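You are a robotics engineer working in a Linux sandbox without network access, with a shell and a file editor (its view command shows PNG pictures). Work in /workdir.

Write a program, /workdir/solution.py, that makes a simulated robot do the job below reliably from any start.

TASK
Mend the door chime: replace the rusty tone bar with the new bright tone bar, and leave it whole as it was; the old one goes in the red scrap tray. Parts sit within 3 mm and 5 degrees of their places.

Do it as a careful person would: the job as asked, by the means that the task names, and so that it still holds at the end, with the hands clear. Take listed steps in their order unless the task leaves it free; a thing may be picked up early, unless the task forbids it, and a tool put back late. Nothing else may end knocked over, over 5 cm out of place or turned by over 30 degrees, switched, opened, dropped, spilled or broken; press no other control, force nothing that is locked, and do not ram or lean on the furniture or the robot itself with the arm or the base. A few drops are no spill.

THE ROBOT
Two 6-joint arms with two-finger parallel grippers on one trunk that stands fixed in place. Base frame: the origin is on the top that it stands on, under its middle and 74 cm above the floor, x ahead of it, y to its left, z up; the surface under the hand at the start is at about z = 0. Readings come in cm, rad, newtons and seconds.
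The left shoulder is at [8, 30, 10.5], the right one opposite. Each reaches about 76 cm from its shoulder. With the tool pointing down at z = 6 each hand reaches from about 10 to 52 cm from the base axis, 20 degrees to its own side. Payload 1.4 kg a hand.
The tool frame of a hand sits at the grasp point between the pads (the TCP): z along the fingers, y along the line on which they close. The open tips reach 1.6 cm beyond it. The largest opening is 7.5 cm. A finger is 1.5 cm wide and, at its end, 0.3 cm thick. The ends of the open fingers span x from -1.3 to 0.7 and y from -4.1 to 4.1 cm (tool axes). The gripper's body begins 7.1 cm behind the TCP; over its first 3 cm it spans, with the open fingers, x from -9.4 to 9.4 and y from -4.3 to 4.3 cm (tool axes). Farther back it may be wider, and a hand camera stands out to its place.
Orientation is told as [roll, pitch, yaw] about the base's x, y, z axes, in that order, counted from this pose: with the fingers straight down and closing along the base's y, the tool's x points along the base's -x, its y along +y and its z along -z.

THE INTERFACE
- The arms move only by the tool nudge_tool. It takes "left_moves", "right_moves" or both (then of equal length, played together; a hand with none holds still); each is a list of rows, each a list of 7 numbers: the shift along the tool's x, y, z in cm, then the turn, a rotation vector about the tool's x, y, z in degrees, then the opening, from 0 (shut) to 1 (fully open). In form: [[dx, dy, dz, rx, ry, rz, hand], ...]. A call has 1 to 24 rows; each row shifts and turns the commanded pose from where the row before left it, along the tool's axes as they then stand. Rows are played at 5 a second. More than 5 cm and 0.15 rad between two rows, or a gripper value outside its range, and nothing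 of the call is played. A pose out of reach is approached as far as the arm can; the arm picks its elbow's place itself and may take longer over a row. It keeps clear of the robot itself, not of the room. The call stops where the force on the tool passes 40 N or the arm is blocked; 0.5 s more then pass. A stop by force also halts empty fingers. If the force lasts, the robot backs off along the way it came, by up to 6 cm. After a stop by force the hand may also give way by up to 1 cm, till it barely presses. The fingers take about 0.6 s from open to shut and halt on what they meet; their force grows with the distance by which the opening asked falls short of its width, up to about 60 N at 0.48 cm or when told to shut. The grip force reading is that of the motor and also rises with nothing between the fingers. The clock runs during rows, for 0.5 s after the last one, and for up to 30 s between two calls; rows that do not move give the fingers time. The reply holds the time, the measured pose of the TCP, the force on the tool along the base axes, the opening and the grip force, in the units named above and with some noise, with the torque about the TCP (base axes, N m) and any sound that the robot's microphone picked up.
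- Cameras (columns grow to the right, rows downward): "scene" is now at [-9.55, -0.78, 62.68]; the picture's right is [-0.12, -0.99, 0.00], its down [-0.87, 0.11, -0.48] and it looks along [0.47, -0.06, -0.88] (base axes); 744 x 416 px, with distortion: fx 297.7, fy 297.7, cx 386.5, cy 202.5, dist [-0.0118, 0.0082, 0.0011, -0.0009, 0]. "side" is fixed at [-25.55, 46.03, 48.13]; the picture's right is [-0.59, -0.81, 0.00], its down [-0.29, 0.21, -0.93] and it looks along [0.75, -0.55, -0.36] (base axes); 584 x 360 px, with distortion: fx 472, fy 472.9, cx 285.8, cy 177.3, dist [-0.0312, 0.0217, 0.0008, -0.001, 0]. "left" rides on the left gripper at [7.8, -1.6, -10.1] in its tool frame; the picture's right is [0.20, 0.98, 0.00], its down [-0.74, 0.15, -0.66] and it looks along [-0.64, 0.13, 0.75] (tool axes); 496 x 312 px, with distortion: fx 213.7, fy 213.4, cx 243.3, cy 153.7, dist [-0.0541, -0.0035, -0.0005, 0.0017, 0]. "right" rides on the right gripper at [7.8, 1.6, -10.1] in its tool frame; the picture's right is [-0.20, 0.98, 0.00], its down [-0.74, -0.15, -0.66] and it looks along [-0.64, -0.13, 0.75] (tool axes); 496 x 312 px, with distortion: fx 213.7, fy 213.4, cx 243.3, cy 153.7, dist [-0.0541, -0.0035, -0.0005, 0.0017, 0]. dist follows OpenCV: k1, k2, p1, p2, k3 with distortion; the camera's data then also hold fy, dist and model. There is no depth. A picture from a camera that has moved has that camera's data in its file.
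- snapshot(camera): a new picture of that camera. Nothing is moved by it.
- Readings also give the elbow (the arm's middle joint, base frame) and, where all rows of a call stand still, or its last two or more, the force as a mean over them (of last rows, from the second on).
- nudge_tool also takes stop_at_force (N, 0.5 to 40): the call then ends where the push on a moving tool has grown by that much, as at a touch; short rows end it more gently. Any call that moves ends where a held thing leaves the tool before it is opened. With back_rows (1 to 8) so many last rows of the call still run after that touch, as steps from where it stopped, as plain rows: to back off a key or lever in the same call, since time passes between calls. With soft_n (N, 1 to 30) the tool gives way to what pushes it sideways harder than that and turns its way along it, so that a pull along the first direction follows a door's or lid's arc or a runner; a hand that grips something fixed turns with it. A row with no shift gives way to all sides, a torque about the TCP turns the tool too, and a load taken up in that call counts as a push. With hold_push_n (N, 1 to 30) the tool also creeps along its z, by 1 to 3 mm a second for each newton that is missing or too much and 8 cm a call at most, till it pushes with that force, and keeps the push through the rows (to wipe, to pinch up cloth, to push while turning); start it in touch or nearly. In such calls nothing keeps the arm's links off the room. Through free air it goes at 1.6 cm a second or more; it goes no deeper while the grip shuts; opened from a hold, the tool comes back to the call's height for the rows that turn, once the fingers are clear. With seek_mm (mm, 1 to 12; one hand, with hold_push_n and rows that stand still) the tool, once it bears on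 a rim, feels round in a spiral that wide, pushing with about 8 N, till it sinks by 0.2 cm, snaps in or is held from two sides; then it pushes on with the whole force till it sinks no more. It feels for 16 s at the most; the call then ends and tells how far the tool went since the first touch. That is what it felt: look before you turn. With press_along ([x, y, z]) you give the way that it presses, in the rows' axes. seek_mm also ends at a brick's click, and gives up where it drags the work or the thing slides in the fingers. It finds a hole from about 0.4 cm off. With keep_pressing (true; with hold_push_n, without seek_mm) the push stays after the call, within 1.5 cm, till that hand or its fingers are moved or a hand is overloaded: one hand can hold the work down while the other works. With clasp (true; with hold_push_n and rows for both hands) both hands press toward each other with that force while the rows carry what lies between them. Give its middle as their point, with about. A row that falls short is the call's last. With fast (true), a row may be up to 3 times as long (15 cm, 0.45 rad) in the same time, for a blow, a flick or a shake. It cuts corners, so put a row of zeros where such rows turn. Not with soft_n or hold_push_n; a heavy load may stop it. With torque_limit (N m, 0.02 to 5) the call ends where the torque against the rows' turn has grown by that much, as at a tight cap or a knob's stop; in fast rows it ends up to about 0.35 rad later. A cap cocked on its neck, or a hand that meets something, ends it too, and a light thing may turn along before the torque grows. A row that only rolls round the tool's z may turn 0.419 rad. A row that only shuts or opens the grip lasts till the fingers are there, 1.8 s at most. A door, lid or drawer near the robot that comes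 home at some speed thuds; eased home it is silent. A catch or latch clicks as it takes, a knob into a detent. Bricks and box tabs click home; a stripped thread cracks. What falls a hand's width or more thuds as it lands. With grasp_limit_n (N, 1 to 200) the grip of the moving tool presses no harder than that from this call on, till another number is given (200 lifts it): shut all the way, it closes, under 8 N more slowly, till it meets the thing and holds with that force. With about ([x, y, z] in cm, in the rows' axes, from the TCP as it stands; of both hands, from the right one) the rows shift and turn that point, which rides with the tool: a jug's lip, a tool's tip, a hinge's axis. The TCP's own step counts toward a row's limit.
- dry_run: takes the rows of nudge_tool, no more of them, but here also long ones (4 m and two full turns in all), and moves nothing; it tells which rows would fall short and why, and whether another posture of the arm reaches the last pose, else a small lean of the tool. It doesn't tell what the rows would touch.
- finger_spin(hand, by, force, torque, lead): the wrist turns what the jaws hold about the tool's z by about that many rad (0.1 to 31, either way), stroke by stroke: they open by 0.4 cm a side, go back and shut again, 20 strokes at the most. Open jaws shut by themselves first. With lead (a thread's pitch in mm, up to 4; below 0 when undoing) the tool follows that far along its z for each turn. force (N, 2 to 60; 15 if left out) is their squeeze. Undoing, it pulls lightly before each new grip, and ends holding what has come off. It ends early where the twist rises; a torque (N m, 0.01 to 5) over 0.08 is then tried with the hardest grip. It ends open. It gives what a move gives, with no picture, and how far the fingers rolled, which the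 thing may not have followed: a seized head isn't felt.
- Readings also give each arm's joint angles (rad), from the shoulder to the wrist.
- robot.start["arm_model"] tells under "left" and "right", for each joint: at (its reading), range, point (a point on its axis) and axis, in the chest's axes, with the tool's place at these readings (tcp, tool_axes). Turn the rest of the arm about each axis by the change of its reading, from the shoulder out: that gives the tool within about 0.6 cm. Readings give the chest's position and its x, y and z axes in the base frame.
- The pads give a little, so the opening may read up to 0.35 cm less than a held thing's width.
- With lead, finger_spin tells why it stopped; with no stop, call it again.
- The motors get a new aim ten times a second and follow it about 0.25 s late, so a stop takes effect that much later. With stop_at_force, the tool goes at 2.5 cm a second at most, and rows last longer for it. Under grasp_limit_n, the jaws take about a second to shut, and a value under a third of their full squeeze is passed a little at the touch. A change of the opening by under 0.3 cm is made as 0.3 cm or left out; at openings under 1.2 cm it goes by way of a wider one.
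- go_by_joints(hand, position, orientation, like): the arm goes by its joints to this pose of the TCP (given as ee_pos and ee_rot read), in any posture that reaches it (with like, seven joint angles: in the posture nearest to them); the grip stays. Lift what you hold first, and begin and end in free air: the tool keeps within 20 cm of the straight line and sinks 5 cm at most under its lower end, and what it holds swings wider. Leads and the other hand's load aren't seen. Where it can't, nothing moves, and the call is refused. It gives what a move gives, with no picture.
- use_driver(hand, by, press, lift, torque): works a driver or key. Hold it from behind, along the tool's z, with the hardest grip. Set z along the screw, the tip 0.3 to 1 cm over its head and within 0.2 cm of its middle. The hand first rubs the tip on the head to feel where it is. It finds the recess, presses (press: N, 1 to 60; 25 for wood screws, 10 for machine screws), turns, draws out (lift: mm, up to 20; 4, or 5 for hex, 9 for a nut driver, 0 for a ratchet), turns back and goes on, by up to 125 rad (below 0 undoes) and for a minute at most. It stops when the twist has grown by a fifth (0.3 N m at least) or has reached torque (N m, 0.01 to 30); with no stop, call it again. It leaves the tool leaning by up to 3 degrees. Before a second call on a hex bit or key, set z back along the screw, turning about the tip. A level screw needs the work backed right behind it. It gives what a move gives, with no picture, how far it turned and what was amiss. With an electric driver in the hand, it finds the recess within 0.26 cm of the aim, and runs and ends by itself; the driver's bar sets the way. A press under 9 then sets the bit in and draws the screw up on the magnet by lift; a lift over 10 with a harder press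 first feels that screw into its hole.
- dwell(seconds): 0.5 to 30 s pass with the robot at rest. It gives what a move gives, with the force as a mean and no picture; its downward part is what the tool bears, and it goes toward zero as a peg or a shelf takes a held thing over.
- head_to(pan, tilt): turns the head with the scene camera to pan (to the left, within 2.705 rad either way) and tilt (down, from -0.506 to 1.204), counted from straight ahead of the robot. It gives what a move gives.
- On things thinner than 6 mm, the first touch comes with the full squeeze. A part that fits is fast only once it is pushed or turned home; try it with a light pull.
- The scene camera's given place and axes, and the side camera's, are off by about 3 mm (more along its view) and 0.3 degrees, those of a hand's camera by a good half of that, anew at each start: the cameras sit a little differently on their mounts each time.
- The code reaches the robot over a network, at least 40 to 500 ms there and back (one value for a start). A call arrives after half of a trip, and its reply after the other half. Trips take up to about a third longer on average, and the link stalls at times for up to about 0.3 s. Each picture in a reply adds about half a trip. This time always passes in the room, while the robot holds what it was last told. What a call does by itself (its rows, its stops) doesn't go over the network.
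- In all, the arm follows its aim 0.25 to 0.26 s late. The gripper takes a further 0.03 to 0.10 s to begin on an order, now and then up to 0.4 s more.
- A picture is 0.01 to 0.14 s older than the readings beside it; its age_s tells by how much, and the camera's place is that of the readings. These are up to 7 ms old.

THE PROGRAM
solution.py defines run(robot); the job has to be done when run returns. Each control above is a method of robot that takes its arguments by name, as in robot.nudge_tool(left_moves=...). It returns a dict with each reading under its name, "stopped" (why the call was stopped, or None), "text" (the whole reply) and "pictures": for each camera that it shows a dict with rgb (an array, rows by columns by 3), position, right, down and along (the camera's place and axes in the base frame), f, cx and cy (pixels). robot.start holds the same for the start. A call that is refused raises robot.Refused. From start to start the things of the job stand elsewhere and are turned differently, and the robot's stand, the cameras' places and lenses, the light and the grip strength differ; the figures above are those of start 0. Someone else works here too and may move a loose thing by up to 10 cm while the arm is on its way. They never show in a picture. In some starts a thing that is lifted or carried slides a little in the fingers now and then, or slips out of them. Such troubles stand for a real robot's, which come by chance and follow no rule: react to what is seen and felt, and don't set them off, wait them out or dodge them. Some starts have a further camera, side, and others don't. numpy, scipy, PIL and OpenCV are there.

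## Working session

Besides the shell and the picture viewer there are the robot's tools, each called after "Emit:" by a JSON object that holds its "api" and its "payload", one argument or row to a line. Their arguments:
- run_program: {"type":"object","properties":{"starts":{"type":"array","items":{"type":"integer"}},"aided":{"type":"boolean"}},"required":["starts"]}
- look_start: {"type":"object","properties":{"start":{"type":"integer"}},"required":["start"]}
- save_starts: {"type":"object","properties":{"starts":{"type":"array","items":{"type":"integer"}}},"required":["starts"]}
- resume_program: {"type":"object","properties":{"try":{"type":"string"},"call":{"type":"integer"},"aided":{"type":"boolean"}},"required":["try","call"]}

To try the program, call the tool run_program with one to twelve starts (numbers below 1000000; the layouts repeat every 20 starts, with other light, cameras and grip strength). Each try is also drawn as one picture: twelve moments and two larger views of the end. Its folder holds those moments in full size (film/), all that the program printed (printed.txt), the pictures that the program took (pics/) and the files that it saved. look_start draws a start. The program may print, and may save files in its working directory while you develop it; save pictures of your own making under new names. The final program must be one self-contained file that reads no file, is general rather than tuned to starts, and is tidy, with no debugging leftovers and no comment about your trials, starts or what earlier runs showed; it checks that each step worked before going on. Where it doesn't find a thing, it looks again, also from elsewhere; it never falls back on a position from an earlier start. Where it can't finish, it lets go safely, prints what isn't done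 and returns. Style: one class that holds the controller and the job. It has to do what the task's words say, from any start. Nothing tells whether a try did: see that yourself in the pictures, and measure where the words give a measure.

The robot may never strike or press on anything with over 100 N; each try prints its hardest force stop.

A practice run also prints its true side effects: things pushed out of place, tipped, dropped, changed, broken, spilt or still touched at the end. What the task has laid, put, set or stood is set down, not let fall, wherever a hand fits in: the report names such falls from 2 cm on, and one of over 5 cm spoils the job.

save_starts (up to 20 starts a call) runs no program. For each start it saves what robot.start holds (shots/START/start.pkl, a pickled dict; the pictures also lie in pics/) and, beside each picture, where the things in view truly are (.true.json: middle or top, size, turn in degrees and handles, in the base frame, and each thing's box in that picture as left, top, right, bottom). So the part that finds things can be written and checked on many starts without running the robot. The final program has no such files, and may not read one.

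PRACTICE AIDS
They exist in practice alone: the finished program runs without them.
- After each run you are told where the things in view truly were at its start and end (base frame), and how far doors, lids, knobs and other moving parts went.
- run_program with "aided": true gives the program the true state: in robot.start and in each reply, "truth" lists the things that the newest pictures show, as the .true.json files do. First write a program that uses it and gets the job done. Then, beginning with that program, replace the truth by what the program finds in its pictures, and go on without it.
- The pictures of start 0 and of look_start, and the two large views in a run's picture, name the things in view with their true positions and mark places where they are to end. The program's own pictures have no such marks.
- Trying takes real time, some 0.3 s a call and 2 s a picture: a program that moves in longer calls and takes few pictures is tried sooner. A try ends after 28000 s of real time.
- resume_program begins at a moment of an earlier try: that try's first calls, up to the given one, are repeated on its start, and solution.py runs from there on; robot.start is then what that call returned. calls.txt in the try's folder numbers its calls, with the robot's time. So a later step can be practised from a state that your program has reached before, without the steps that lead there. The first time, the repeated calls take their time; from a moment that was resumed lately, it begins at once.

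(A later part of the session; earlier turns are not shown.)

```bash
cd /workdir && cat src/d_job.py
```

```text
# ------------------------------------------------------------------------------------------------- the job

class ChimeRepair:
    """The controller of both arms and the job. A step that does not work raises RuntimeError."""

    FULL_OPENING, FULL_GRIP, SOFT_GRIP, HARDEST_PUSH = 7.5, 200, 22, 30
    HEADING = {"right": np.pi / 2, "left": -np.pi / 2}
    ATTEMPTS = 5

    def __init__(self, robot):
        self.robot, self.state, self.heard = robot, robot.start, ""
        self.chest = pose(self.state["chest position"], np.array(self.state["chest axes"]).T)
        self.arms = {hand: self.new_arm(hand) for hand in self.HEADING}
        self.chime = None
        self.cover = self.new_thing("cover", COVER, (0, 0, COVER_SEAT), 3.6, COVER_ROOF + 0.25, entry=0.8, snaps=True)
        self.keepers = [self.new_thing("keeper", KEEPER, (BAR_X, y, KEEPER_SEAT), 1.6, 0.3,
                                       entry=PIN_TOP - KEEPER_SEAT, snaps=True) for y in (PIN_Y, -PIN_Y)]
        self.rusty, self.bright = [self.new_thing(name, body, (BAR_X, 0, BAR_SEAT), 2.2, -0.35, PIN_TOP - BAR_SEAT)
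                                   for name, body in (("rusty bar", RUSTY_BAR), ("bright bar", BRIGHT_BAR))]
        self.tray = self.new_thing("scrap tray", TRAY)
        self.things = [self.cover, *self.keepers, self.rusty, self.bright, self.tray]

    @staticmethod
    def new_thing(name, body, seat=(0, 0, 0), width=0.0, grip_level=0.0, entry=0.0, snaps=False):
        """seat is its place in the chime, entry how far above that it is free, T its pose as last known."""
        height = max(solid.high[2] for solid in body)
        plan = Record(**{**vars(body[0]), "high": np.r_[body[0].high[:2], min(height, COVER_ROOF)]})
        return Record(name=name, body=body, plan=plan, height=height, seat=np.array(seat, float), width=width,
                      grip_level=grip_level, entry=entry, snaps=snaps, small=body is KEEPER,
                      T=None, seated=False, fallen=False, in_hand=None, as_gripped=None, parking=None)

    def new_arm(self, hand):
        view = make_view(self.robot.start["pictures"][hand])
        told_mount = inv(self.reading(hand)) @ view.camera
        return Record(model=self.state["arm_model"][hand], aim=self.reading(hand), held=None, resting=True,
                      rest=self.reading(hand)[:3, 3] + [0, 0, 3], opening=self.state[hand + "_width"],
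                      told_mount=told_mount, mount=told_mount, mount_cov=spread((0.1, 0.1, 0.25), (0.15, 0.15, 0.15)),
                      error=np.zeros(len(ERROR_PRIOR)), error_cov=ERROR_PRIOR.copy())

    def note(self, *words):
        pass

    # ---- where the hands are

    def reading(self, hand):
        axes = Rotation.from_euler("xyz", self.state[hand + "_ee_rot"]).as_matrix() @ FINGERS_DOWN
        return pose(self.state[hand + "_ee_pos"], axes)

    def error_map(self, hand, joints=None):
        joints = self.state[hand + "_joint angles"] if joints is None else joints
        return error_map(self.arms[hand].model, self.chest, joints)

    def tool(self, hand):
        """The tool's true pose, as far as it is known."""
        return self.reading(hand) @ twist(self.error_map(hand) @ self.arms[hand].error)

    def solve(self, hand, goal):
        """The reading at which the tool truly stands at goal, and how far the arm falls short of that."""
        arm = self.arms[hand]
        joints = self.state[hand + "_joint angles"]
        for _ in range(2):
            reading = goal @ inv(twist(self.error_map(hand, joints) @ arm.error))
            joints, miss = inverse(arm.model, self.chest, reading, joints)
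        return goal @ inv(twist(self.error_map(hand, joints) @ arm.error)), miss

    def reaches(self, hand, goal):
        """Whether the arm gets to goal and to well above it, with some tilt to spare."""
        steeper = goal @ twist([0, 0, 0, 0, np.radians(4), 0])
        return all(self.solve(hand, T)[1] < 0.1 for T in (raised(steeper, 4), goal))

    def scene(self, *but):
        """The bench and all things of known place."""
        return [(BENCH, self.chime)] + [(thing.body, thing.T) for thing in self.things
                                        if thing.T is not None and not any(thing is other for other in but)]

    # ---- moving

    def play(self, hand, aims, step, **options):
        """Leads the commanded pose through aims in straight lines."""
        arm = self.arms[hand]
        opening = float(np.clip(arm.opening / self.FULL_OPENING, 0, 1))
        path, at = [], arm.aim
        for aim in aims:
            x = untwist(inv(at) @ aim)
            count = int(max(1, np.ceil(norm(x[:3]) / step), np.ceil(norm(x[3:]) / 0.12)))
            path += [at @ twist(x * (i + 1) / count) for i in range(count)]
            at = aim
        for first in range(0, len(path), 24):
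            rows, before = [], self.reading(hand)
            for aim in path[first:first + 24]:
                x = untwist(inv(at if rows else arm.aim) @ aim)
                rows.append([*x[:3].tolist(), *np.degrees(x[3:]).tolist(), opening])
                at = aim
            self.state = self.robot.nudge_tool(**{hand + "_moves": rows}, **options)
            self.heard += self.state.get("heard") or ""
            arm.aim = self.reading(hand) if self.state["stopped"] else at
            self.loosen(arm, norm((self.reading(hand) - before)[:3, 3]))
            if arm.held:
                self.check_hold(hand)
            if self.state["stopped"]:
                raise RuntimeError(f"the {hand} hand was stopped")

    @staticmethod
    def loosen(arm, distance):
        """The play in the joints is known only until the arm moves on."""
        keep = np.r_[np.ones(len(arm.error) - 6), np.full(6, np.exp(-0.1 - distance))]
        arm.error *= keep
        arm.error_cov *= np.outer(keep, keep)
        arm.error_cov[-6:, -6:] += (1 - keep[-1] ** 2) * PLAY

    def check_hold(self, hand):
        arm = self.arms[hand]
        thing = arm.held
        thing.T = self.tool(hand) @ thing.in_hand
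        if self.state[hand + "_width"] < 0.4 * thing.width or "left the tool" in (self.state["stopped"] or ""):
            arm.held, thing.fallen = None, True
            level = top_level(self.scene(thing), thing.T[:3, 3])
            thing.T = flat_pose((*thing.T[:2, 3], min(level, thing.T[2, 3])), yaw_of(thing.T))
            raise RuntimeError(f"the {thing.name} slipped out of the fingers")

    def move(self, hand, *goals, step=1.0):
        """Takes the tool through true poses."""
        self.play(hand, [self.solve(hand, goal)[0] for goal in goals], step)
        self.note("move", hand, goals[-1][:3, 3])

    def shift(self, hand, by, step=0.5):
        """Shifts the commanded pose, in the base's axes."""
        self.play(hand, [pose(by) @ self.arms[hand].aim], step)

    def settle(self, hand, goal, within):
        """Creeps against the joints' friction until the tool is at goal."""
        arm = self.arms[hand]
        for _ in range(6):
            now = self.tool(hand)
            off = (goal - now)[:3, 3]
            off[2] *= abs(off[2]) > 0.15
            turn = Rotation.from_matrix(goal[:3, :3] @ now[:3, :3].T)
            if norm(off) < within and turn.magnitude() < 0.1 * within + 0.005:
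                break
            self.play(hand, [pose(arm.aim[:3, 3] + 0.9 * off, (turn ** 0.7).as_matrix() @ arm.aim[:3, :3])], 0.5)
        self.note("settled", hand, goal[:3, 3])

    def sink(self, hand, goal, step=0.4):
        """Lowers the tool in line with goal until it is there or something bears it."""
        arm = self.arms[hand]
        free_aim, stalled = arm.aim, 0.0
        while stalled < 0.85:
            off = (goal - self.tool(hand))[:3, 3]
            if off[2] > -0.07:
                return
            down = np.clip(-0.8 * off[2], 0.15, step)
            self.shift(hand, (0.7 * off[0], 0.7 * off[1], -down))
            self.note("sink", hand, goal[:3, 3])
            stalled += down
            if (goal - self.tool(hand))[2, 3] - off[2] > 0.4 * down:
                free_aim, stalled = arm.aim, 0.0
        self.play(hand, [raised(free_aim, -0.15)], 0.5)

    def travel(self, hand, goal):
        """Goes to goal on a path that clears everything, a held thing no higher than it has to be."""
        arm = self.arms[hand]
        now = self.tool(hand)
        points = np.vstack([*fingers(max(arm.opening, self.state[hand + "_width"])), CAMERA_HULL])
        if arm.held:
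            low, high = arm.held.plan.low, arm.held.plan.high
            grid = product(*(np.linspace(a, b, int((b - a) / 2.5) + 2) for a, b in zip(low, high)))
            points = np.vstack([points, apply(arm.held.in_hand, list(grid))])
        distance, angle = norm((goal - now)[:2, 3]), norm(untwist(inv(now) @ goal)[3:])
        step, margin = (1.5, 1.0) if arm.held else (2.5, 2.5)
        way = [between(now, goal, share) for share in np.linspace(0, 1, int(max(distance / step, angle / 0.1)) + 2)]
        swept = np.array([apply(T, points) for T in way])
        heights = np.array([T[2, 3] for T in way])
        lowest = heights + margin + (top_level(self.scene(arm.held), swept, 1.3) - swept[..., 2]).max(1)
        lowest = np.minimum(np.maximum.accumulate(lowest), np.maximum.accumulate(lowest[::-1])[::-1])
        way = [raised(T, lift) for T, lift in zip(way, np.maximum(lowest - heights, 0))]
        self.move(hand, *(way if distance > 1 or angle > 0.1 else []), goal, step=1.05 * step)
        if norm((arm.aim - self.reading(hand))[:3, 3]) > 2:
            arm.aim = self.reading(hand)

    def withdraw(self, hand):
        """Takes a hand out of the way."""
        arm = self.arms[hand]
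        if not arm.resting:
            turned = self.tool(hand) if arm.held else hand_pose(arm.rest, self.HEADING[hand], 10)
            self.travel(hand, pose(arm.rest, turned[:3, :3]))
            arm.resting = True

    def go(self, hand, goal):
        """Travels to goal once the other hand is out of the way, and returns a picture from there."""
        for other in self.arms:
            if other != hand:
                self.withdraw(other)
        self.arms[hand].resting = False
        self.travel(hand, goal)
        return self.look(hand)

    def set_jaws(self, hand, opening, squeeze=FULL_GRIP):
        arm = self.arms[hand]
        arm.opening = opening
        self.play(hand, [arm.aim], 1.0, grasp_limit_n=squeeze)

    # ---- looking

    def snapshot(self, camera):
        reply = self.robot.snapshot(camera=camera)
        self.heard += reply.get("heard") or ""
        return make_view(reply["pictures"][camera])

    def surroundings(self, view, *but):
        """The scene in the camera's frame."""
        return [(body, inv(view.camera) @ T) for body, T in self.scene(*but)]

    def fit_bench(self, view, pivot, cov):
        """Fits the bench, with the parts that are latched on it."""
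        latched = [thing for thing in self.things if thing.seated and thing is not self.bright]
        body = BENCH + [solid for thing in latched for solid in shifted(thing.body, thing.seat)]
        found = fit(view, body, inv(view.camera) @ self.chime, pivot, cov, self.surroundings(view, *latched)[1:])
        found.good = found.score > 0.6 and found.support > 15
        return found

    def calibrate(self, hand, view):
        """Finds how the camera sits on the hand from where the fingers show."""
        arm = self.arms[hand]
        edges = finger_edges(self.state[hand + "_width"])
        found = refine(view, lambda T: edges, inv(arm.mount), np.eye(4), arm.mount_cov, reaches=(6, 4, 3, 2, 1.5, 1.5))
        if found.score > 0.7:
            arm.mount, arm.mount_cov = inv(found.T), found.cov

    def look(self, hand):
        """A picture from the hand, whose true pose is told from the bench in it."""
        arm = self.arms[hand]
        view = self.snapshot(hand)
        mask_hand(view, arm.mount, self.state[hand + "_width"])
        reading, A = view.camera @ inv(arm.told_mount), self.error_map(hand)
        error, cov = A @ arm.error, A @ arm.error_cov @ A.T
        view.camera = reading @ twist(error) @ arm.mount
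        if arm.held:
            arm.held.T = view.camera @ inv(arm.mount) @ arm.held.in_hand
        bench = self.fit_bench(view, inv(arm.mount), cov)
        if bench.good:
            gain = arm.error_cov @ A.T @ inv(cov)
            arm.error += gain @ (untwist(twist(error) @ inv(twist(bench.x))) - error)
            arm.error_cov -= gain @ (cov - bench.cov) @ gain.T
            view.camera = reading @ twist(A @ arm.error) @ arm.mount
        view.gain = colour_gain(view, self.surroundings(view))
        self.note("look", hand, view, bench)
        if arm.held:
            self.see_held(hand, view)
        return view

    def overview(self):
        """A picture from the head, with both hands out of the way."""
        for hand in self.arms:
            self.withdraw(hand)
        view = self.snapshot("scene")
        bench = self.fit_bench(view, np.eye(4), spread((0.6, 0.6, 0.8), (0.5, 0.5, 0.5)))
        if bench.good:
            view.camera = self.chime @ inv(bench.T)
        view.gain = colour_gain(view, self.surroundings(view))
        self.note("look", "scene", view, bench)
        return view

    def fit_thing(self, thing, view, guess, shifts, degrees):
        """Fits a thing near guess; its leeway is given in level axes about its middle."""
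        middle = flat_pose(apply(guess, (0, 0, thing.height / 2)), yaw_of(guess))
        found = fit(view, thing.body, inv(view.camera) @ guess, inv(view.camera) @ middle, spread(shifts, degrees),
                    self.surroundings(view, thing))
        found.pose = view.camera @ found.T
        self.note("see", thing, view, found)
        return found

    def see_held(self, hand, view):
        """Finds how the held thing sits between the fingers. One picture cannot tell the distance of a small
        thing, so that is taken to slide only downward."""
        arm = self.arms[hand]
        thing, tool = arm.held, view.camera @ inv(arm.mount)
        leeway = ((0.05, 0.04, 0.25), (0.3, 0.3, 0.3)) if thing.small else ((0.1, 0.25, 0.25), (4, 1, 1.5))
        found = self.fit_thing(thing, view, tool @ thing.as_gripped, *leeway)
        if found.score > 0.55:
            thing.in_hand = inv(tool) @ found.pose
        thing.T = tool @ thing.in_hand

    def see(self, thing, view, guess, slack=0.4):
        """Looks for a resting thing close to guess; says whether it is there."""
        rise, lean = (0.02, 0.2) if thing.small else (0.5 * slack, 2 * slack)
        found = self.fit_thing(thing, view, guess, (slack, slack, rise), (lean, lean, 8 * slack))
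        if found.score > (0.85 if thing.small else 0.7) and found.support > 8:
            thing.T = found.pose
            return True
        return False

    def spot(self, thing, view, middle, radius):
        """The pose of a thing that may lie anywhere and anyhow round middle, or None."""
< truncated lines 295-297 >
...       fits = [self.fit_thing(thing, view, guess, *leeway) for guess in guesses]
        fits = [found for found in fits if found.score > 0.65 and found.support > 8]
        return max(fits, key=lambda found: found.score).pose if fits else None

    def survey(self, thing, place):
        """Looks for a thing round a place from higher up, with a free hand."""
        for hand in sorted(self.arms, key=lambda hand: norm(self.arms[hand].rest[:2] - place[:2] + [0, 5])):
            heading = self.HEADING[hand]
            tip = np.array([place[0], place[1] - 7 * np.sign(heading), 14])
            for tilt in range(-10, 40, 10):
                if not self.arms[hand].held and self.solve(hand, hand_pose(tip, heading, tilt))[1] < 0.1:
                    self.arms[hand].opening = self.FULL_OPENING
                    return self.spot(thing, self.go(hand, hand_pose(tip, heading, tilt)), place, 20)
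        return None

    def guesses(self, thing):
        """Where to look for a thing: where it was, then wherever it shows from farther and farther away."""
        yield thing.T
        last = (self.chime if thing.T is None else thing.T)[:3, 3]
        if thing is not self.tray:
            yield self.survey(thing, last)
        yield self.spot(thing, self.overview(), self.chime[:3, 3], 45)
        for place in [last + [6, 6, 0], last - [6, 6, 0], *apply(self.chime, list(product((0, -14), (-22, 0, 22), [0])))]:
            yield self.survey(thing, place)

    def locate(self, thing, visit):
        """Finds a loose thing and ends over it; visit(T) takes a hand there and returns its picture."""
        for guess in self.guesses(thing):
            for _ in range(3):
                if guess is None:
                    break
                view = visit(guess)
                if not thing.fallen and self.see(thing, view, guess, 0.6):
                    return
                last, guess = guess, self.spot(thing, view, guess[:3, 3], 14)
                if guess is not None and norm(untwist(inv(last) @ guess)[:3]) < 1.5:
                    thing.T, thing.fallen = guess, False
        raise RuntimeError(f"the {thing.name} is nowhere to be seen")

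    def find_chime(self):
        """Finds the closed chime with the head camera, turning the head if need be."""
        body, plate = BENCH[:4] + shifted(COVER[:3], self.cover.seat), [([block(99, 99, (0, COVER_SEAT), WOOD)], np.eye(4))]
        view = make_view(self.robot.start["pictures"]["scene"])
        for pan, tilt in ((0, 0.9), (-0.5, 0.9), (0.5, 0.9), (None, None)):
            view.gain = np.full(3, np.percentile(view.rgb.min(2), 97) / np.mean(WHITE))
            for guess in sweep(view, self.cover.plan, plate, np.array([38, 0]), 45):
                T0 = inv(view.camera) @ raised(guess, -COVER_SEAT)
                found = fit(view, body, T0, T0, spread((0.8, 0.8, 0.3), (0.3, 0.3, 3)))
                if found.score > 0.6:
                    seen = view.camera @ found.T
                    self.chime = flat_pose((*seen[:2, 3], 0), yaw_of(seen))
                    return view
            if pan is not None:
                self.state = self.robot.head_to(pan=pan, tilt=tilt)
                view = self.snapshot("scene")
        raise RuntimeError("the chime is nowhere to be seen")

    # ---- handling

    def plan_grip(self, thing, T, target):
        """The hand, the thing's pose (turned as its symmetry allows) and the tool's pose in it for taking it to target."""
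        options, scene = [], self.scene(thing)
        turns = np.radians(range(0, 360, 30) if thing.small else (0, 180))
        for hand, turn, tilt in product(self.arms, turns, range(5, 40, 5)):
            turned = (flat_pose(T[:3, 3], yaw_of(self.chime)) if thing.small else T) @ flat_pose(yaw=turn)
            tip = np.array([0, 0, thing.grip_level + 0.5 * np.sin(np.radians(tilt))])
            grip = hand_pose(tip, self.HEADING[hand], tilt)
            points = apply(turned @ grip, np.vstack([*fingers(thing.width + 1.1), CAMERA_HULL]))
            clash = max(0, (top_level(scene, points, 0.15) - points[:, 2]).max())
            cost = tilt + 25 * abs(yaw_of(inv(self.chime) @ turned)) + 20 * (hand == "left") + 100 * clash
            options.append((cost, hand, turned, raised(grip, min(clash, max(0, -thing.grip_level)))))
        for _, hand, turned, grip in sorted(options, key=lambda option: option[0]):
            if self.reaches(hand, turned @ grip) and self.reaches(hand, target @ grip):
                return Record(hand=hand, T=turned, grip=grip)
        raise RuntimeError(f"no hand can take the {thing.name} to its place")

    def approach(self, thing, target):
        """Brings an open hand over a thing; returns the plan of the grip."""
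        plans = []

        def visit(T):
            plan = self.plan_grip(thing, T, target)
            plans.append(plan)
            self.arms[plan.hand].opening = thing.width + 1.6
            return self.go(plan.hand, raised(plan.T @ plan.grip, thing.height - thing.grip_level + 2.5))

        if thing.seated:
            visit(thing.T)
        else:
            self.locate(thing, visit)
        plan = plans[-1]
        turn = yaw_of(inv(thing.T) @ plan.T)
        thing.T = thing.T @ flat_pose(yaw=turn if thing.small else np.pi * round(turn / np.pi))
        return plan

    def grasp(self, hand, thing, grip):
        """Takes hold of a thing from close above it; grip is the tool's pose in the thing's frame."""
        arm = self.arms[hand]
        above = thing.height - thing.grip_level + 0.4

        def look_again():
            view = self.look(hand)
            if not thing.seated and not self.see(thing, view, thing.T, 0.3):
                raise RuntimeError(f"the {thing.name} is no longer in its place")

        self.move(hand, raised(thing.T @ grip, above))
        look_again()
        arm.opening = thing.width + 1.1
        self.settle(hand, raised(thing.T @ grip, above), 0.15)
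        goal = thing.T @ grip
        tip = apply(goal, FINGERTIP)
        on_the_flat = tip[2] - top_level(self.scene(thing), tip) < 0.25
        self.sink(hand, raised(goal, -0.4 * on_the_flat), 0.6)
        if (self.tool(hand) - goal)[2, 3] > 0.5:
            raise RuntimeError(f"the fingers did not get down beside the {thing.name}")
        look_again()
        self.set_jaws(hand, 0, self.SOFT_GRIP if thing.small and not thing.seated else self.FULL_GRIP)
        self.note("gripped", hand)
        if abs(self.state[hand + "_width"] - thing.width + 0.1) > 0.4:
            raise RuntimeError(f"the fingers missed the {thing.name}")
        thing.as_gripped = inv(self.tool(hand)) @ thing.T
        thing.as_gripped[1, 3] -= apply(thing.as_gripped, (0, 0, max(thing.grip_level, 0) + 0.4))[1]
        thing.in_hand, arm.held = thing.as_gripped, thing
        if thing.seated:
            thing.seated = False
            self.pull(hand)

    def pull(self, hand):
        """Draws the held part straight up off its seat."""
        start, force = self.tool(hand), self.state[hand + "_contact_force"][2]
        while (self.tool(hand) - start)[2, 3] < 0.7:
            if force - self.state[hand + "_contact_force"][2] > 36 or (self.arms[hand].aim - start)[2, 3] > 12:
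                raise RuntimeError(f"the {self.arms[hand].held.name} does not come off")
            self.shift(hand, (0, 0, 0.6), 0.3)
            self.note("pull", hand)
        self.move(hand, raised(start, max(self.arms[hand].held.entry + 0.6, (self.tool(hand) - start)[2, 3])), step=0.5)

    def carry(self, hand, T):
        return self.go(hand, T @ inv(self.arms[hand].held.in_hand))

    def let_go(self, hand):
        """Opens the fingers, draws them up and returns a picture from there."""
        arm = self.arms[hand]
        thing, arm.held = arm.held, None
        self.set_jaws(hand, thing.width + 1.1)
        self.shift(hand, (0, 0, thing.height - thing.grip_level + 2), 1.0)
        return self.look(hand)

    def lay(self, hand, T):
        """Sets the held thing down at T and sees that it stands there."""
        thing = self.arms[hand].held
        self.carry(hand, raised(T, 0.7 - min(0, thing.grip_level)))
        self.sink(hand, raised(T, -1.0) @ inv(thing.in_hand))
        thing.T = flat_pose((*thing.T[:2, 3], T[2, 3]), yaw_of(thing.T))
        if not self.see(thing, self.let_go(hand), thing.T):
            thing.fallen = True
            raise RuntimeError(f"the {thing.name} is not where it was set down")

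    def thread(self, hand, thing, home):
        """Lowers the held part onto its seat, trying again a little aside where it stands on something."""
        self.carry(hand, raised(home, thing.entry + 0.8))
        for aside in ((0, 0), (0, 0), (0, 1), (0, -1), (1, 0), (-1, 0), (0, 2), (0, -2)):
            aim = home @ pose((0.12 * aside[0], 0.12 * aside[1], 0))
            for _ in range(2):
                self.settle(hand, raised(aim, thing.entry + 0.3) @ inv(thing.in_hand), 0.06)
                self.look(hand)
                if norm((aim - thing.T)[:2, 3]) < 0.08:
                    break
            self.sink(hand, raised(aim, -1.0) @ inv(thing.in_hand), 0.3)
            view = self.look(hand)
            if (thing.T - home)[2, 3] < 0.5 * thing.entry and lean_of(thing.T) < 6:
                return
            if thing.small:
                on_pin = raised(thing.T, PIN_TOP - 0.05 - thing.T[2, 3])
                found = self.fit_thing(thing, view, on_pin, (0.2, 0.2, 0.03), (0.3, 0.3, 0.3))
                if found.score > 0.7:
                    thing.in_hand = thing.as_gripped = self.arms[hand].mount @ found.T
            self.shift(hand, (0, 0, 1.0))
        raise RuntimeError(f"the {thing.name} does not go on")

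    def press(self, hand):
        """Pushes the held part down until it snaps in."""
        arm = self.arms[hand]
        start, force = arm.aim, self.state[hand + "_contact_force"][2]
        self.set_jaws(hand, 0)
        while ("snap" not in self.heard and self.state[hand + "_contact_force"][2] - force < self.HARDEST_PUSH
               and (start - arm.aim)[2, 3] < 8):
            self.shift(hand, (0, 0, -0.6), 0.3)
            self.note("push", hand)
        self.play(hand, [start], 1.0)

    def free_hands(self):
        """Sets down whatever is held and lifts the open fingers clear."""
        for hand, arm in self.arms.items():
            thing = arm.held
            try:
                if thing:
                    self.lay(hand, thing.parking)
            except (RuntimeError, self.robot.Refused):
                if arm.held:
                    self.sink(hand, raised(self.tool(hand), -thing.T[2, 3]))
                    self.let_go(hand)
                thing.fallen = True
            if not arm.resting:
                self.set_jaws(hand, min(self.state[hand + "_width"] + 1.1, self.FULL_OPENING))
                self.move(hand, raised(self.tool(hand), 4))

    # ---- the steps

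    def pick(self, thing, target):
        """Picks a thing up with a hand that can take it to target, and returns that hand."""
        plan = self.approach(thing, target)
        self.grasp(plan.hand, thing, plan.grip)
        return plan.hand

    def prepare(self):
        """Finds the chime and the tray, and checks both hands' readings against the chime."""
        for hand in self.arms:
            self.calibrate(hand, make_view(self.robot.start["pictures"][hand]))
        view = self.find_chime()
        for thing in (self.cover, self.rusty, *self.keepers):
            thing.T, thing.seated = self.chime @ pose(thing.seat), True
        view.gain = colour_gain(view, self.surroundings(view))
        self.tray.T = self.spot(self.tray, view, self.chime[:3, 3], 45)
        self.bright.T = self.bright.parking = self.chime @ pose(RESTS)
        front = self.chime[0, 3] - 17.8
        self.cover.parking, self.rusty.parking = flat_pose((front, -6, 0)), flat_pose((front + 4, 14, 0))
        for keeper, y in zip(self.keepers, (8.1, 5.3)):
            keeper.parking = self.chime @ pose((0, y, BASE_TOP))

    def park(self, thing):
        self.lay(self.pick(thing, thing.parking), thing.parking)

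    def scrap(self, thing):
        """Lays a thing in the tray."""
        def place(tray):
            turn = np.pi * round(yaw_of(inv(self.chime) @ tray) / np.pi)
            return flat_pose((*tray[:2, 3], top_level([(BENCH, self.chime)], tray[:3, 3]) + TRAY_FLOOR), yaw_of(tray) + turn)

        if self.tray.T is None:
            self.tray.T = next((guess for guess in self.guesses(self.tray) if guess is not None), None)
            if self.tray.T is None:
                raise RuntimeError("the scrap tray is nowhere to be seen")
        hand = self.pick(thing, place(self.tray.T))
        self.locate(self.tray, lambda tray: self.carry(hand, raised(place(tray), self.tray.height + 0.8)))
        self.lay(hand, place(self.tray.T))

    def mount(self, thing):
        """Puts a part on its seat, presses it home if it snaps, and sees that it sits there."""
        home = self.chime @ pose(thing.seat)
        hand = self.pick(thing, home)
        self.heard = ""
        self.thread(hand, thing, home)
        if thing.snaps:
            self.press(hand)
        latched = "snap" in self.heard
        seen = self.see(thing, self.let_go(hand), home)
        if not latched and (thing.snaps or not seen or norm((thing.T - home)[:3, 3]) > 0.4 or lean_of(thing.T) > 3):
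            thing.fallen = not seen
            raise RuntimeError(f"the {thing.name} is not home")
        thing.T, thing.seated = home, True

    def attempt(self, step, *things):
        """Does a step, beginning it anew after a mishap; says whether it is done."""
        for _ in range(self.ATTEMPTS):
            try:
                step(*things)
                return True
            except (RuntimeError, self.robot.Refused) as mishap:
                print(f"{str(mishap).capitalize()}.")
                self.note("MISHAP", mishap)
            try:
                self.free_hands()
            except (RuntimeError, self.robot.Refused) as mishap:
                print(f"{str(mishap).capitalize()}.")
        return False

    def run(self):
        steps = [("find the chime", self.prepare),
                 ("take the cover off", self.park, self.cover),
                 *(("take a keeper off", self.park, keeper) for keeper in self.keepers),
                 ("put the rusty bar in the tray", self.scrap, self.rusty),
                 ("put the bright bar on", self.mount, self.bright),
                 *(("put a keeper on", self.mount, keeper) for keeper in self.keepers[::-1]),
                 ("put the cover on", self.mount, self.cover)]
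        while steps and self.attempt(*steps[0][1:]):
            steps.pop(0)
        for hand in self.arms:
            self.attempt(self.withdraw, hand)
        print("Not done: " + ", ".join(step[0] for step in steps) + "." if steps else "The chime is mended.")


def run(robot):
    ChimeRepair(robot).run()
```

```bash
cd /workdir && cat src/a_geom.py src/b_model.py && sed -n 290,300p src/d_job.py
```

```text
"""Mend the door chime: cover off, keepers off, rusty bar to the scrap tray, then all back with the bright bar.

Lengths are in cm, poses are 4 x 4 matrices in the base frame. Things are found by fitting the edges of simple
solid models to the pictures; the same fits keep correcting the arms' readings.
"""
from itertools import product
from types import SimpleNamespace as Record

import cv2
import numpy as np
from numpy.linalg import inv, norm
from scipy.spatial.transform import Rotation

# ------------------------------------------------------------------------------------------------ geometry

FINGERS_DOWN = np.diag([-1.0, 1.0, -1.0])


def pose(position=(0, 0, 0), axes=None):
    T = np.eye(4)
    T[:3, 3] = position
    if axes is not None:
        T[:3, :3] = axes
    return T


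def flat_pose(position=(0, 0, 0), yaw=0.0):
    return pose(position, Rotation.from_euler("z", yaw).as_matrix())


def yaw_of(T):
    """Heading of a thing, told by its long (y) axis."""
    return np.arctan2(-T[0, 1], T[1, 1])


def lean_of(T):
    """Angle in degrees between a thing's z axis and the vertical."""
    return np.degrees(np.arccos(np.clip(T[2, 2], -1, 1)))


def raised(T, height):
    return pose((0, 0, height)) @ T


def apply(T, points):
    return np.asarray(points, float) @ T[:3, :3].T + T[:3, 3]


def twist(x):
    """The pose for a shift x[:3] and a rotation vector x[3:]."""
    return pose(x[:3], Rotation.from_rotvec(x[3:]).as_matrix())


def untwist(T):
    return np.r_[T[:3, 3], Rotation.from_matrix(T[:3, :3]).as_rotvec()]


def between(A, B, share):
    turn = Rotation.from_matrix(B[:3, :3] @ A[:3, :3].T).as_rotvec()
    return pose(A[:3, 3] + share * (B - A)[:3, 3], Rotation.from_rotvec(share * turn).as_matrix() @ A[:3, :3])


def spread(shifts, degrees):
    """Covariance of a twist from its standard deviations."""
    return np.diag(np.r_[shifts, np.radians(degrees)] ** 2)


# -------------------------------------------------------------------------------------------------- models

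TABLE, WOOD, SLATE, CREAM = (70, 100, 140), (165, 132, 82), (62, 74, 72), (175, 175, 163)
WHITE, RUBBER, BRASS, RUST = (195, 195, 200), (42, 42, 46), (125, 88, 18), (105, 55, 28)
STEEL, ZINC, RED = (185, 188, 210), (125, 125, 130), (160, 28, 38)


def block(half_x, half_y, z, colour, at=(0, 0), top=1.0, foot=0.0, shiny=False):
    """A box; top and foot weigh its upper edges and, where a side is in view, its lower ones.

    A shiny solid may show lighter or darker than what lies behind it.
    """
    return Record(low=np.array([at[0] - half_x, at[1] - half_y, z[0]], float), radius=0.0, top=top, foot=foot,
                  high=np.array([at[0] + half_x, at[1] + half_y, z[1]], float), colour=np.array(colour, float),
                  shiny=shiny)


def post(radius, z, colour, at=(0, 0), top=1.0, foot=0.0, shiny=False):
    """An upright cylinder; one of no height stands for a hole."""
    solid = block(radius, radius, z, colour, at, top, foot, shiny)
    solid.radius = radius
    return solid


def shifted(body, by):
    return [Record(**{**vars(solid), "low": solid.low + by, "high": solid.high + by}) for solid in body]


def corners(solid):
    return np.array(list(product(*zip(solid.low, solid.high))))


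BOARD_TOP, PLATE_TOP, BASE_TOP, BAR_SEAT, PIN_TOP = 1.2, 1.9, 2.5, 3.6, 5.05
BAR_THICKNESS, BAR_X, PIN_Y, COVER_SEAT, COVER_ROOF, TRAY_FLOOR = 0.3, -4.0, 4.0, 2.0, 4.2, 0.3
KEEPER_SEAT, KEEPER_MIDDLE, RESTS = BAR_SEAT + BAR_THICKNESS, np.array([0, 0, 0.75]), (-2.5, -25.5, 2.0)

# The repair board with what is fixed on it, in the chime's frame: origin on the table under its middle,
# y along the bars.
BENCH = [
    block(60, 90, (-1, 0), TABLE, top=0),
    block(13.2, 34.9, (0, BOARD_TOP), WOOD, (4, 0), top=0.5),
    block(8.5, 14.5, (BOARD_TOP, PLATE_TOP), SLATE),
    block(2.5, 0.9, (PLATE_TOP, 2.8), BRASS, (0, -12.6), top=0.2),
    post(0.5, (2.8, 3.3), WHITE, (0, -12.6), top=0),
    block(6.0, 9.47, (PLATE_TOP, BASE_TOP), CREAM),
    block(1.3, 2.8, (BASE_TOP, 5.0), ZINC, top=0),
    block(1.1, 8.0, (BAR_SEAT, KEEPER_SEAT), BRASS, (-BAR_X, 0)),
    *(post(0.78, (KEEPER_SEAT, 5.3), RUBBER, (-BAR_X, y), top=0.3) for y in (-PIN_Y, PIN_Y)),
    *(post(0.3, (BASE_TOP, PIN_TOP), ZINC, (BAR_X, y), top=0) for y in (-PIN_Y, PIN_Y)),
    *(block(2.45, 0.35, (BOARD_TOP, RESTS[2]), WOOD, (RESTS[0], RESTS[1] + y), top=0) for y in (-2.2, 2.2)),
    block(1.0, 6.0, (BOARD_TOP, BOARD_TOP + 0.01), (185, 180, 150), (-7.85, -26.5), top=0),
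]

# The loose things, each with its origin in the middle of its underside.
COVER = [
    block(6.43, 9.92, (0, COVER_ROOF), WHITE, top=0.4),
    block(1.8, 6.9, (COVER_ROOF, 5.6), WHITE, top=0),
    block(0.3, 6.0, (5.6, 5.62), BRASS),
    *(block(0.12, 8.5, (COVER_ROOF, COVER_ROOF + 0.01), RUBBER, (side * (2.8 + 0.8 * i), 0))
      for side in (-1, 1) for i in range(4)),
]
KEEPER = [post(0.78, (0, 1.4), RUBBER, foot=0.7)]
RUSTY_BAR = [block(1.1, 6.75, (0, BAR_THICKNESS), RUST, foot=0.6)]
BRIGHT_BAR = [
    block(1.1, 6.75, (0, BAR_THICKNESS), STEEL, shiny=True),
    *(post(0.38, (BAR_THICKNESS, BAR_THICKNESS + 0.01), RUBBER, (0, y), top=0.4, shiny=True) for y in (-PIN_Y, PIN_Y)),
]
TRAY = [
    block(5.5, 8.5, (0, TRAY_FLOOR), RED, top=0),
    *(block(0.2, 8.5, (0, 3.0), RED, (x, 0), foot=0.3) for x in (-5.3, 5.3)),
    *(block(5.5, 0.2, (0, 3.0), RED, (0, y), foot=0.3) for y in (-8.3, 8.3)),
]

# The hand, in the tool frame. The finger is the one at +y, measured from its gripping face.
FINGERTIP = np.array([0.2, 0.0, 1.6])
FINGER_EDGES = np.array([[(0.70, 0.31, 1.06), (0.69, 0.64, -0.75)], [(0.69, 0.88, -1.56), (0.67, 2.11, -4.47)],
                         [(-3.90, 0.12, -2.28), (-1.60, -0.02, 0.20)]])
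FINGER_HULL = np.array([(0.7, 0, 1.6), (-0.3, 0, 1.6), (0.7, 0.3, 1.55), (-0.3, 0.3, 1.55), (0.7, 0.5, 0.3),
                        (-1.6, 0, 0.2), (0.7, 0.8, -1), (-3.3, 0.1, -1.7), (0.7, 2.5, -5.3), (0.7, 2.5, -7),
                        (0.7, 0, -7), (-5.0, 0.1, -3.6), (-4.4, 2.5, -6.3), (-4.4, 0, -7)])
PALM_HULL = np.array(list(product((-3, 0.8), (-4.8, 4.8), (-6.4, -9))))
CAMERA_HULL = np.array(list(product((6.5, 9.4), (-3.5, 0, 3.5), (-8.5, -12))))


def fingers(width):
    return [(FINGER_HULL + [0, width / 2, 0]) * [1, side, 1] for side in (-1, 1)]


def hand_pose(tip, yaw, tilt):
    """The tool's pose with its fingertips at tip and its body leaning by tilt degrees to the camera's side."""
    axes = Rotation.from_euler("ZY", [yaw, -np.radians(tilt)]).as_matrix() @ FINGERS_DOWN
    return pose(tip - axes @ FINGERTIP, axes)


def top_level(scene, points, grow=0.0):
    """The height of the highest solid within grow of each point's place; scene holds (body, pose)."""
    level = np.zeros(points.shape[:-1])
    for body, T in scene:
        back = flat_pose(yaw=-yaw_of(T))
        places = points[..., :2] @ back[:2, :2].T
        for solid in body:
            box = apply(back @ T, corners(solid))
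            inside = ((places > box.min(0)[:2] - grow) & (places < box.max(0)[:2] + grow)).all(-1)
            level = np.maximum(level, inside * box[:, 2].max())
    return level
            return True
        return False

    def spot(self, thing, view, middle, radius):
        """The pose of a thing that may lie anywhere and anyhow round middle, or None."""
        guesses = sweep(view, thing.plan, self.scene(thing), middle, radius)
        leeway = ((0.5, 0.5, 0.05), (0.3, 0.3, 8)) if thing.small else ((1, 1, 0.8), (5, 4, 4))
        fits = [self.fit_thing(thing, view, guess, *leeway) for guess in guesses]
        fits = [found for found in fits if found.score > 0.65 and found.support > 8]
        return max(fits, key=lambda found: found.score).pose if fits else None
```

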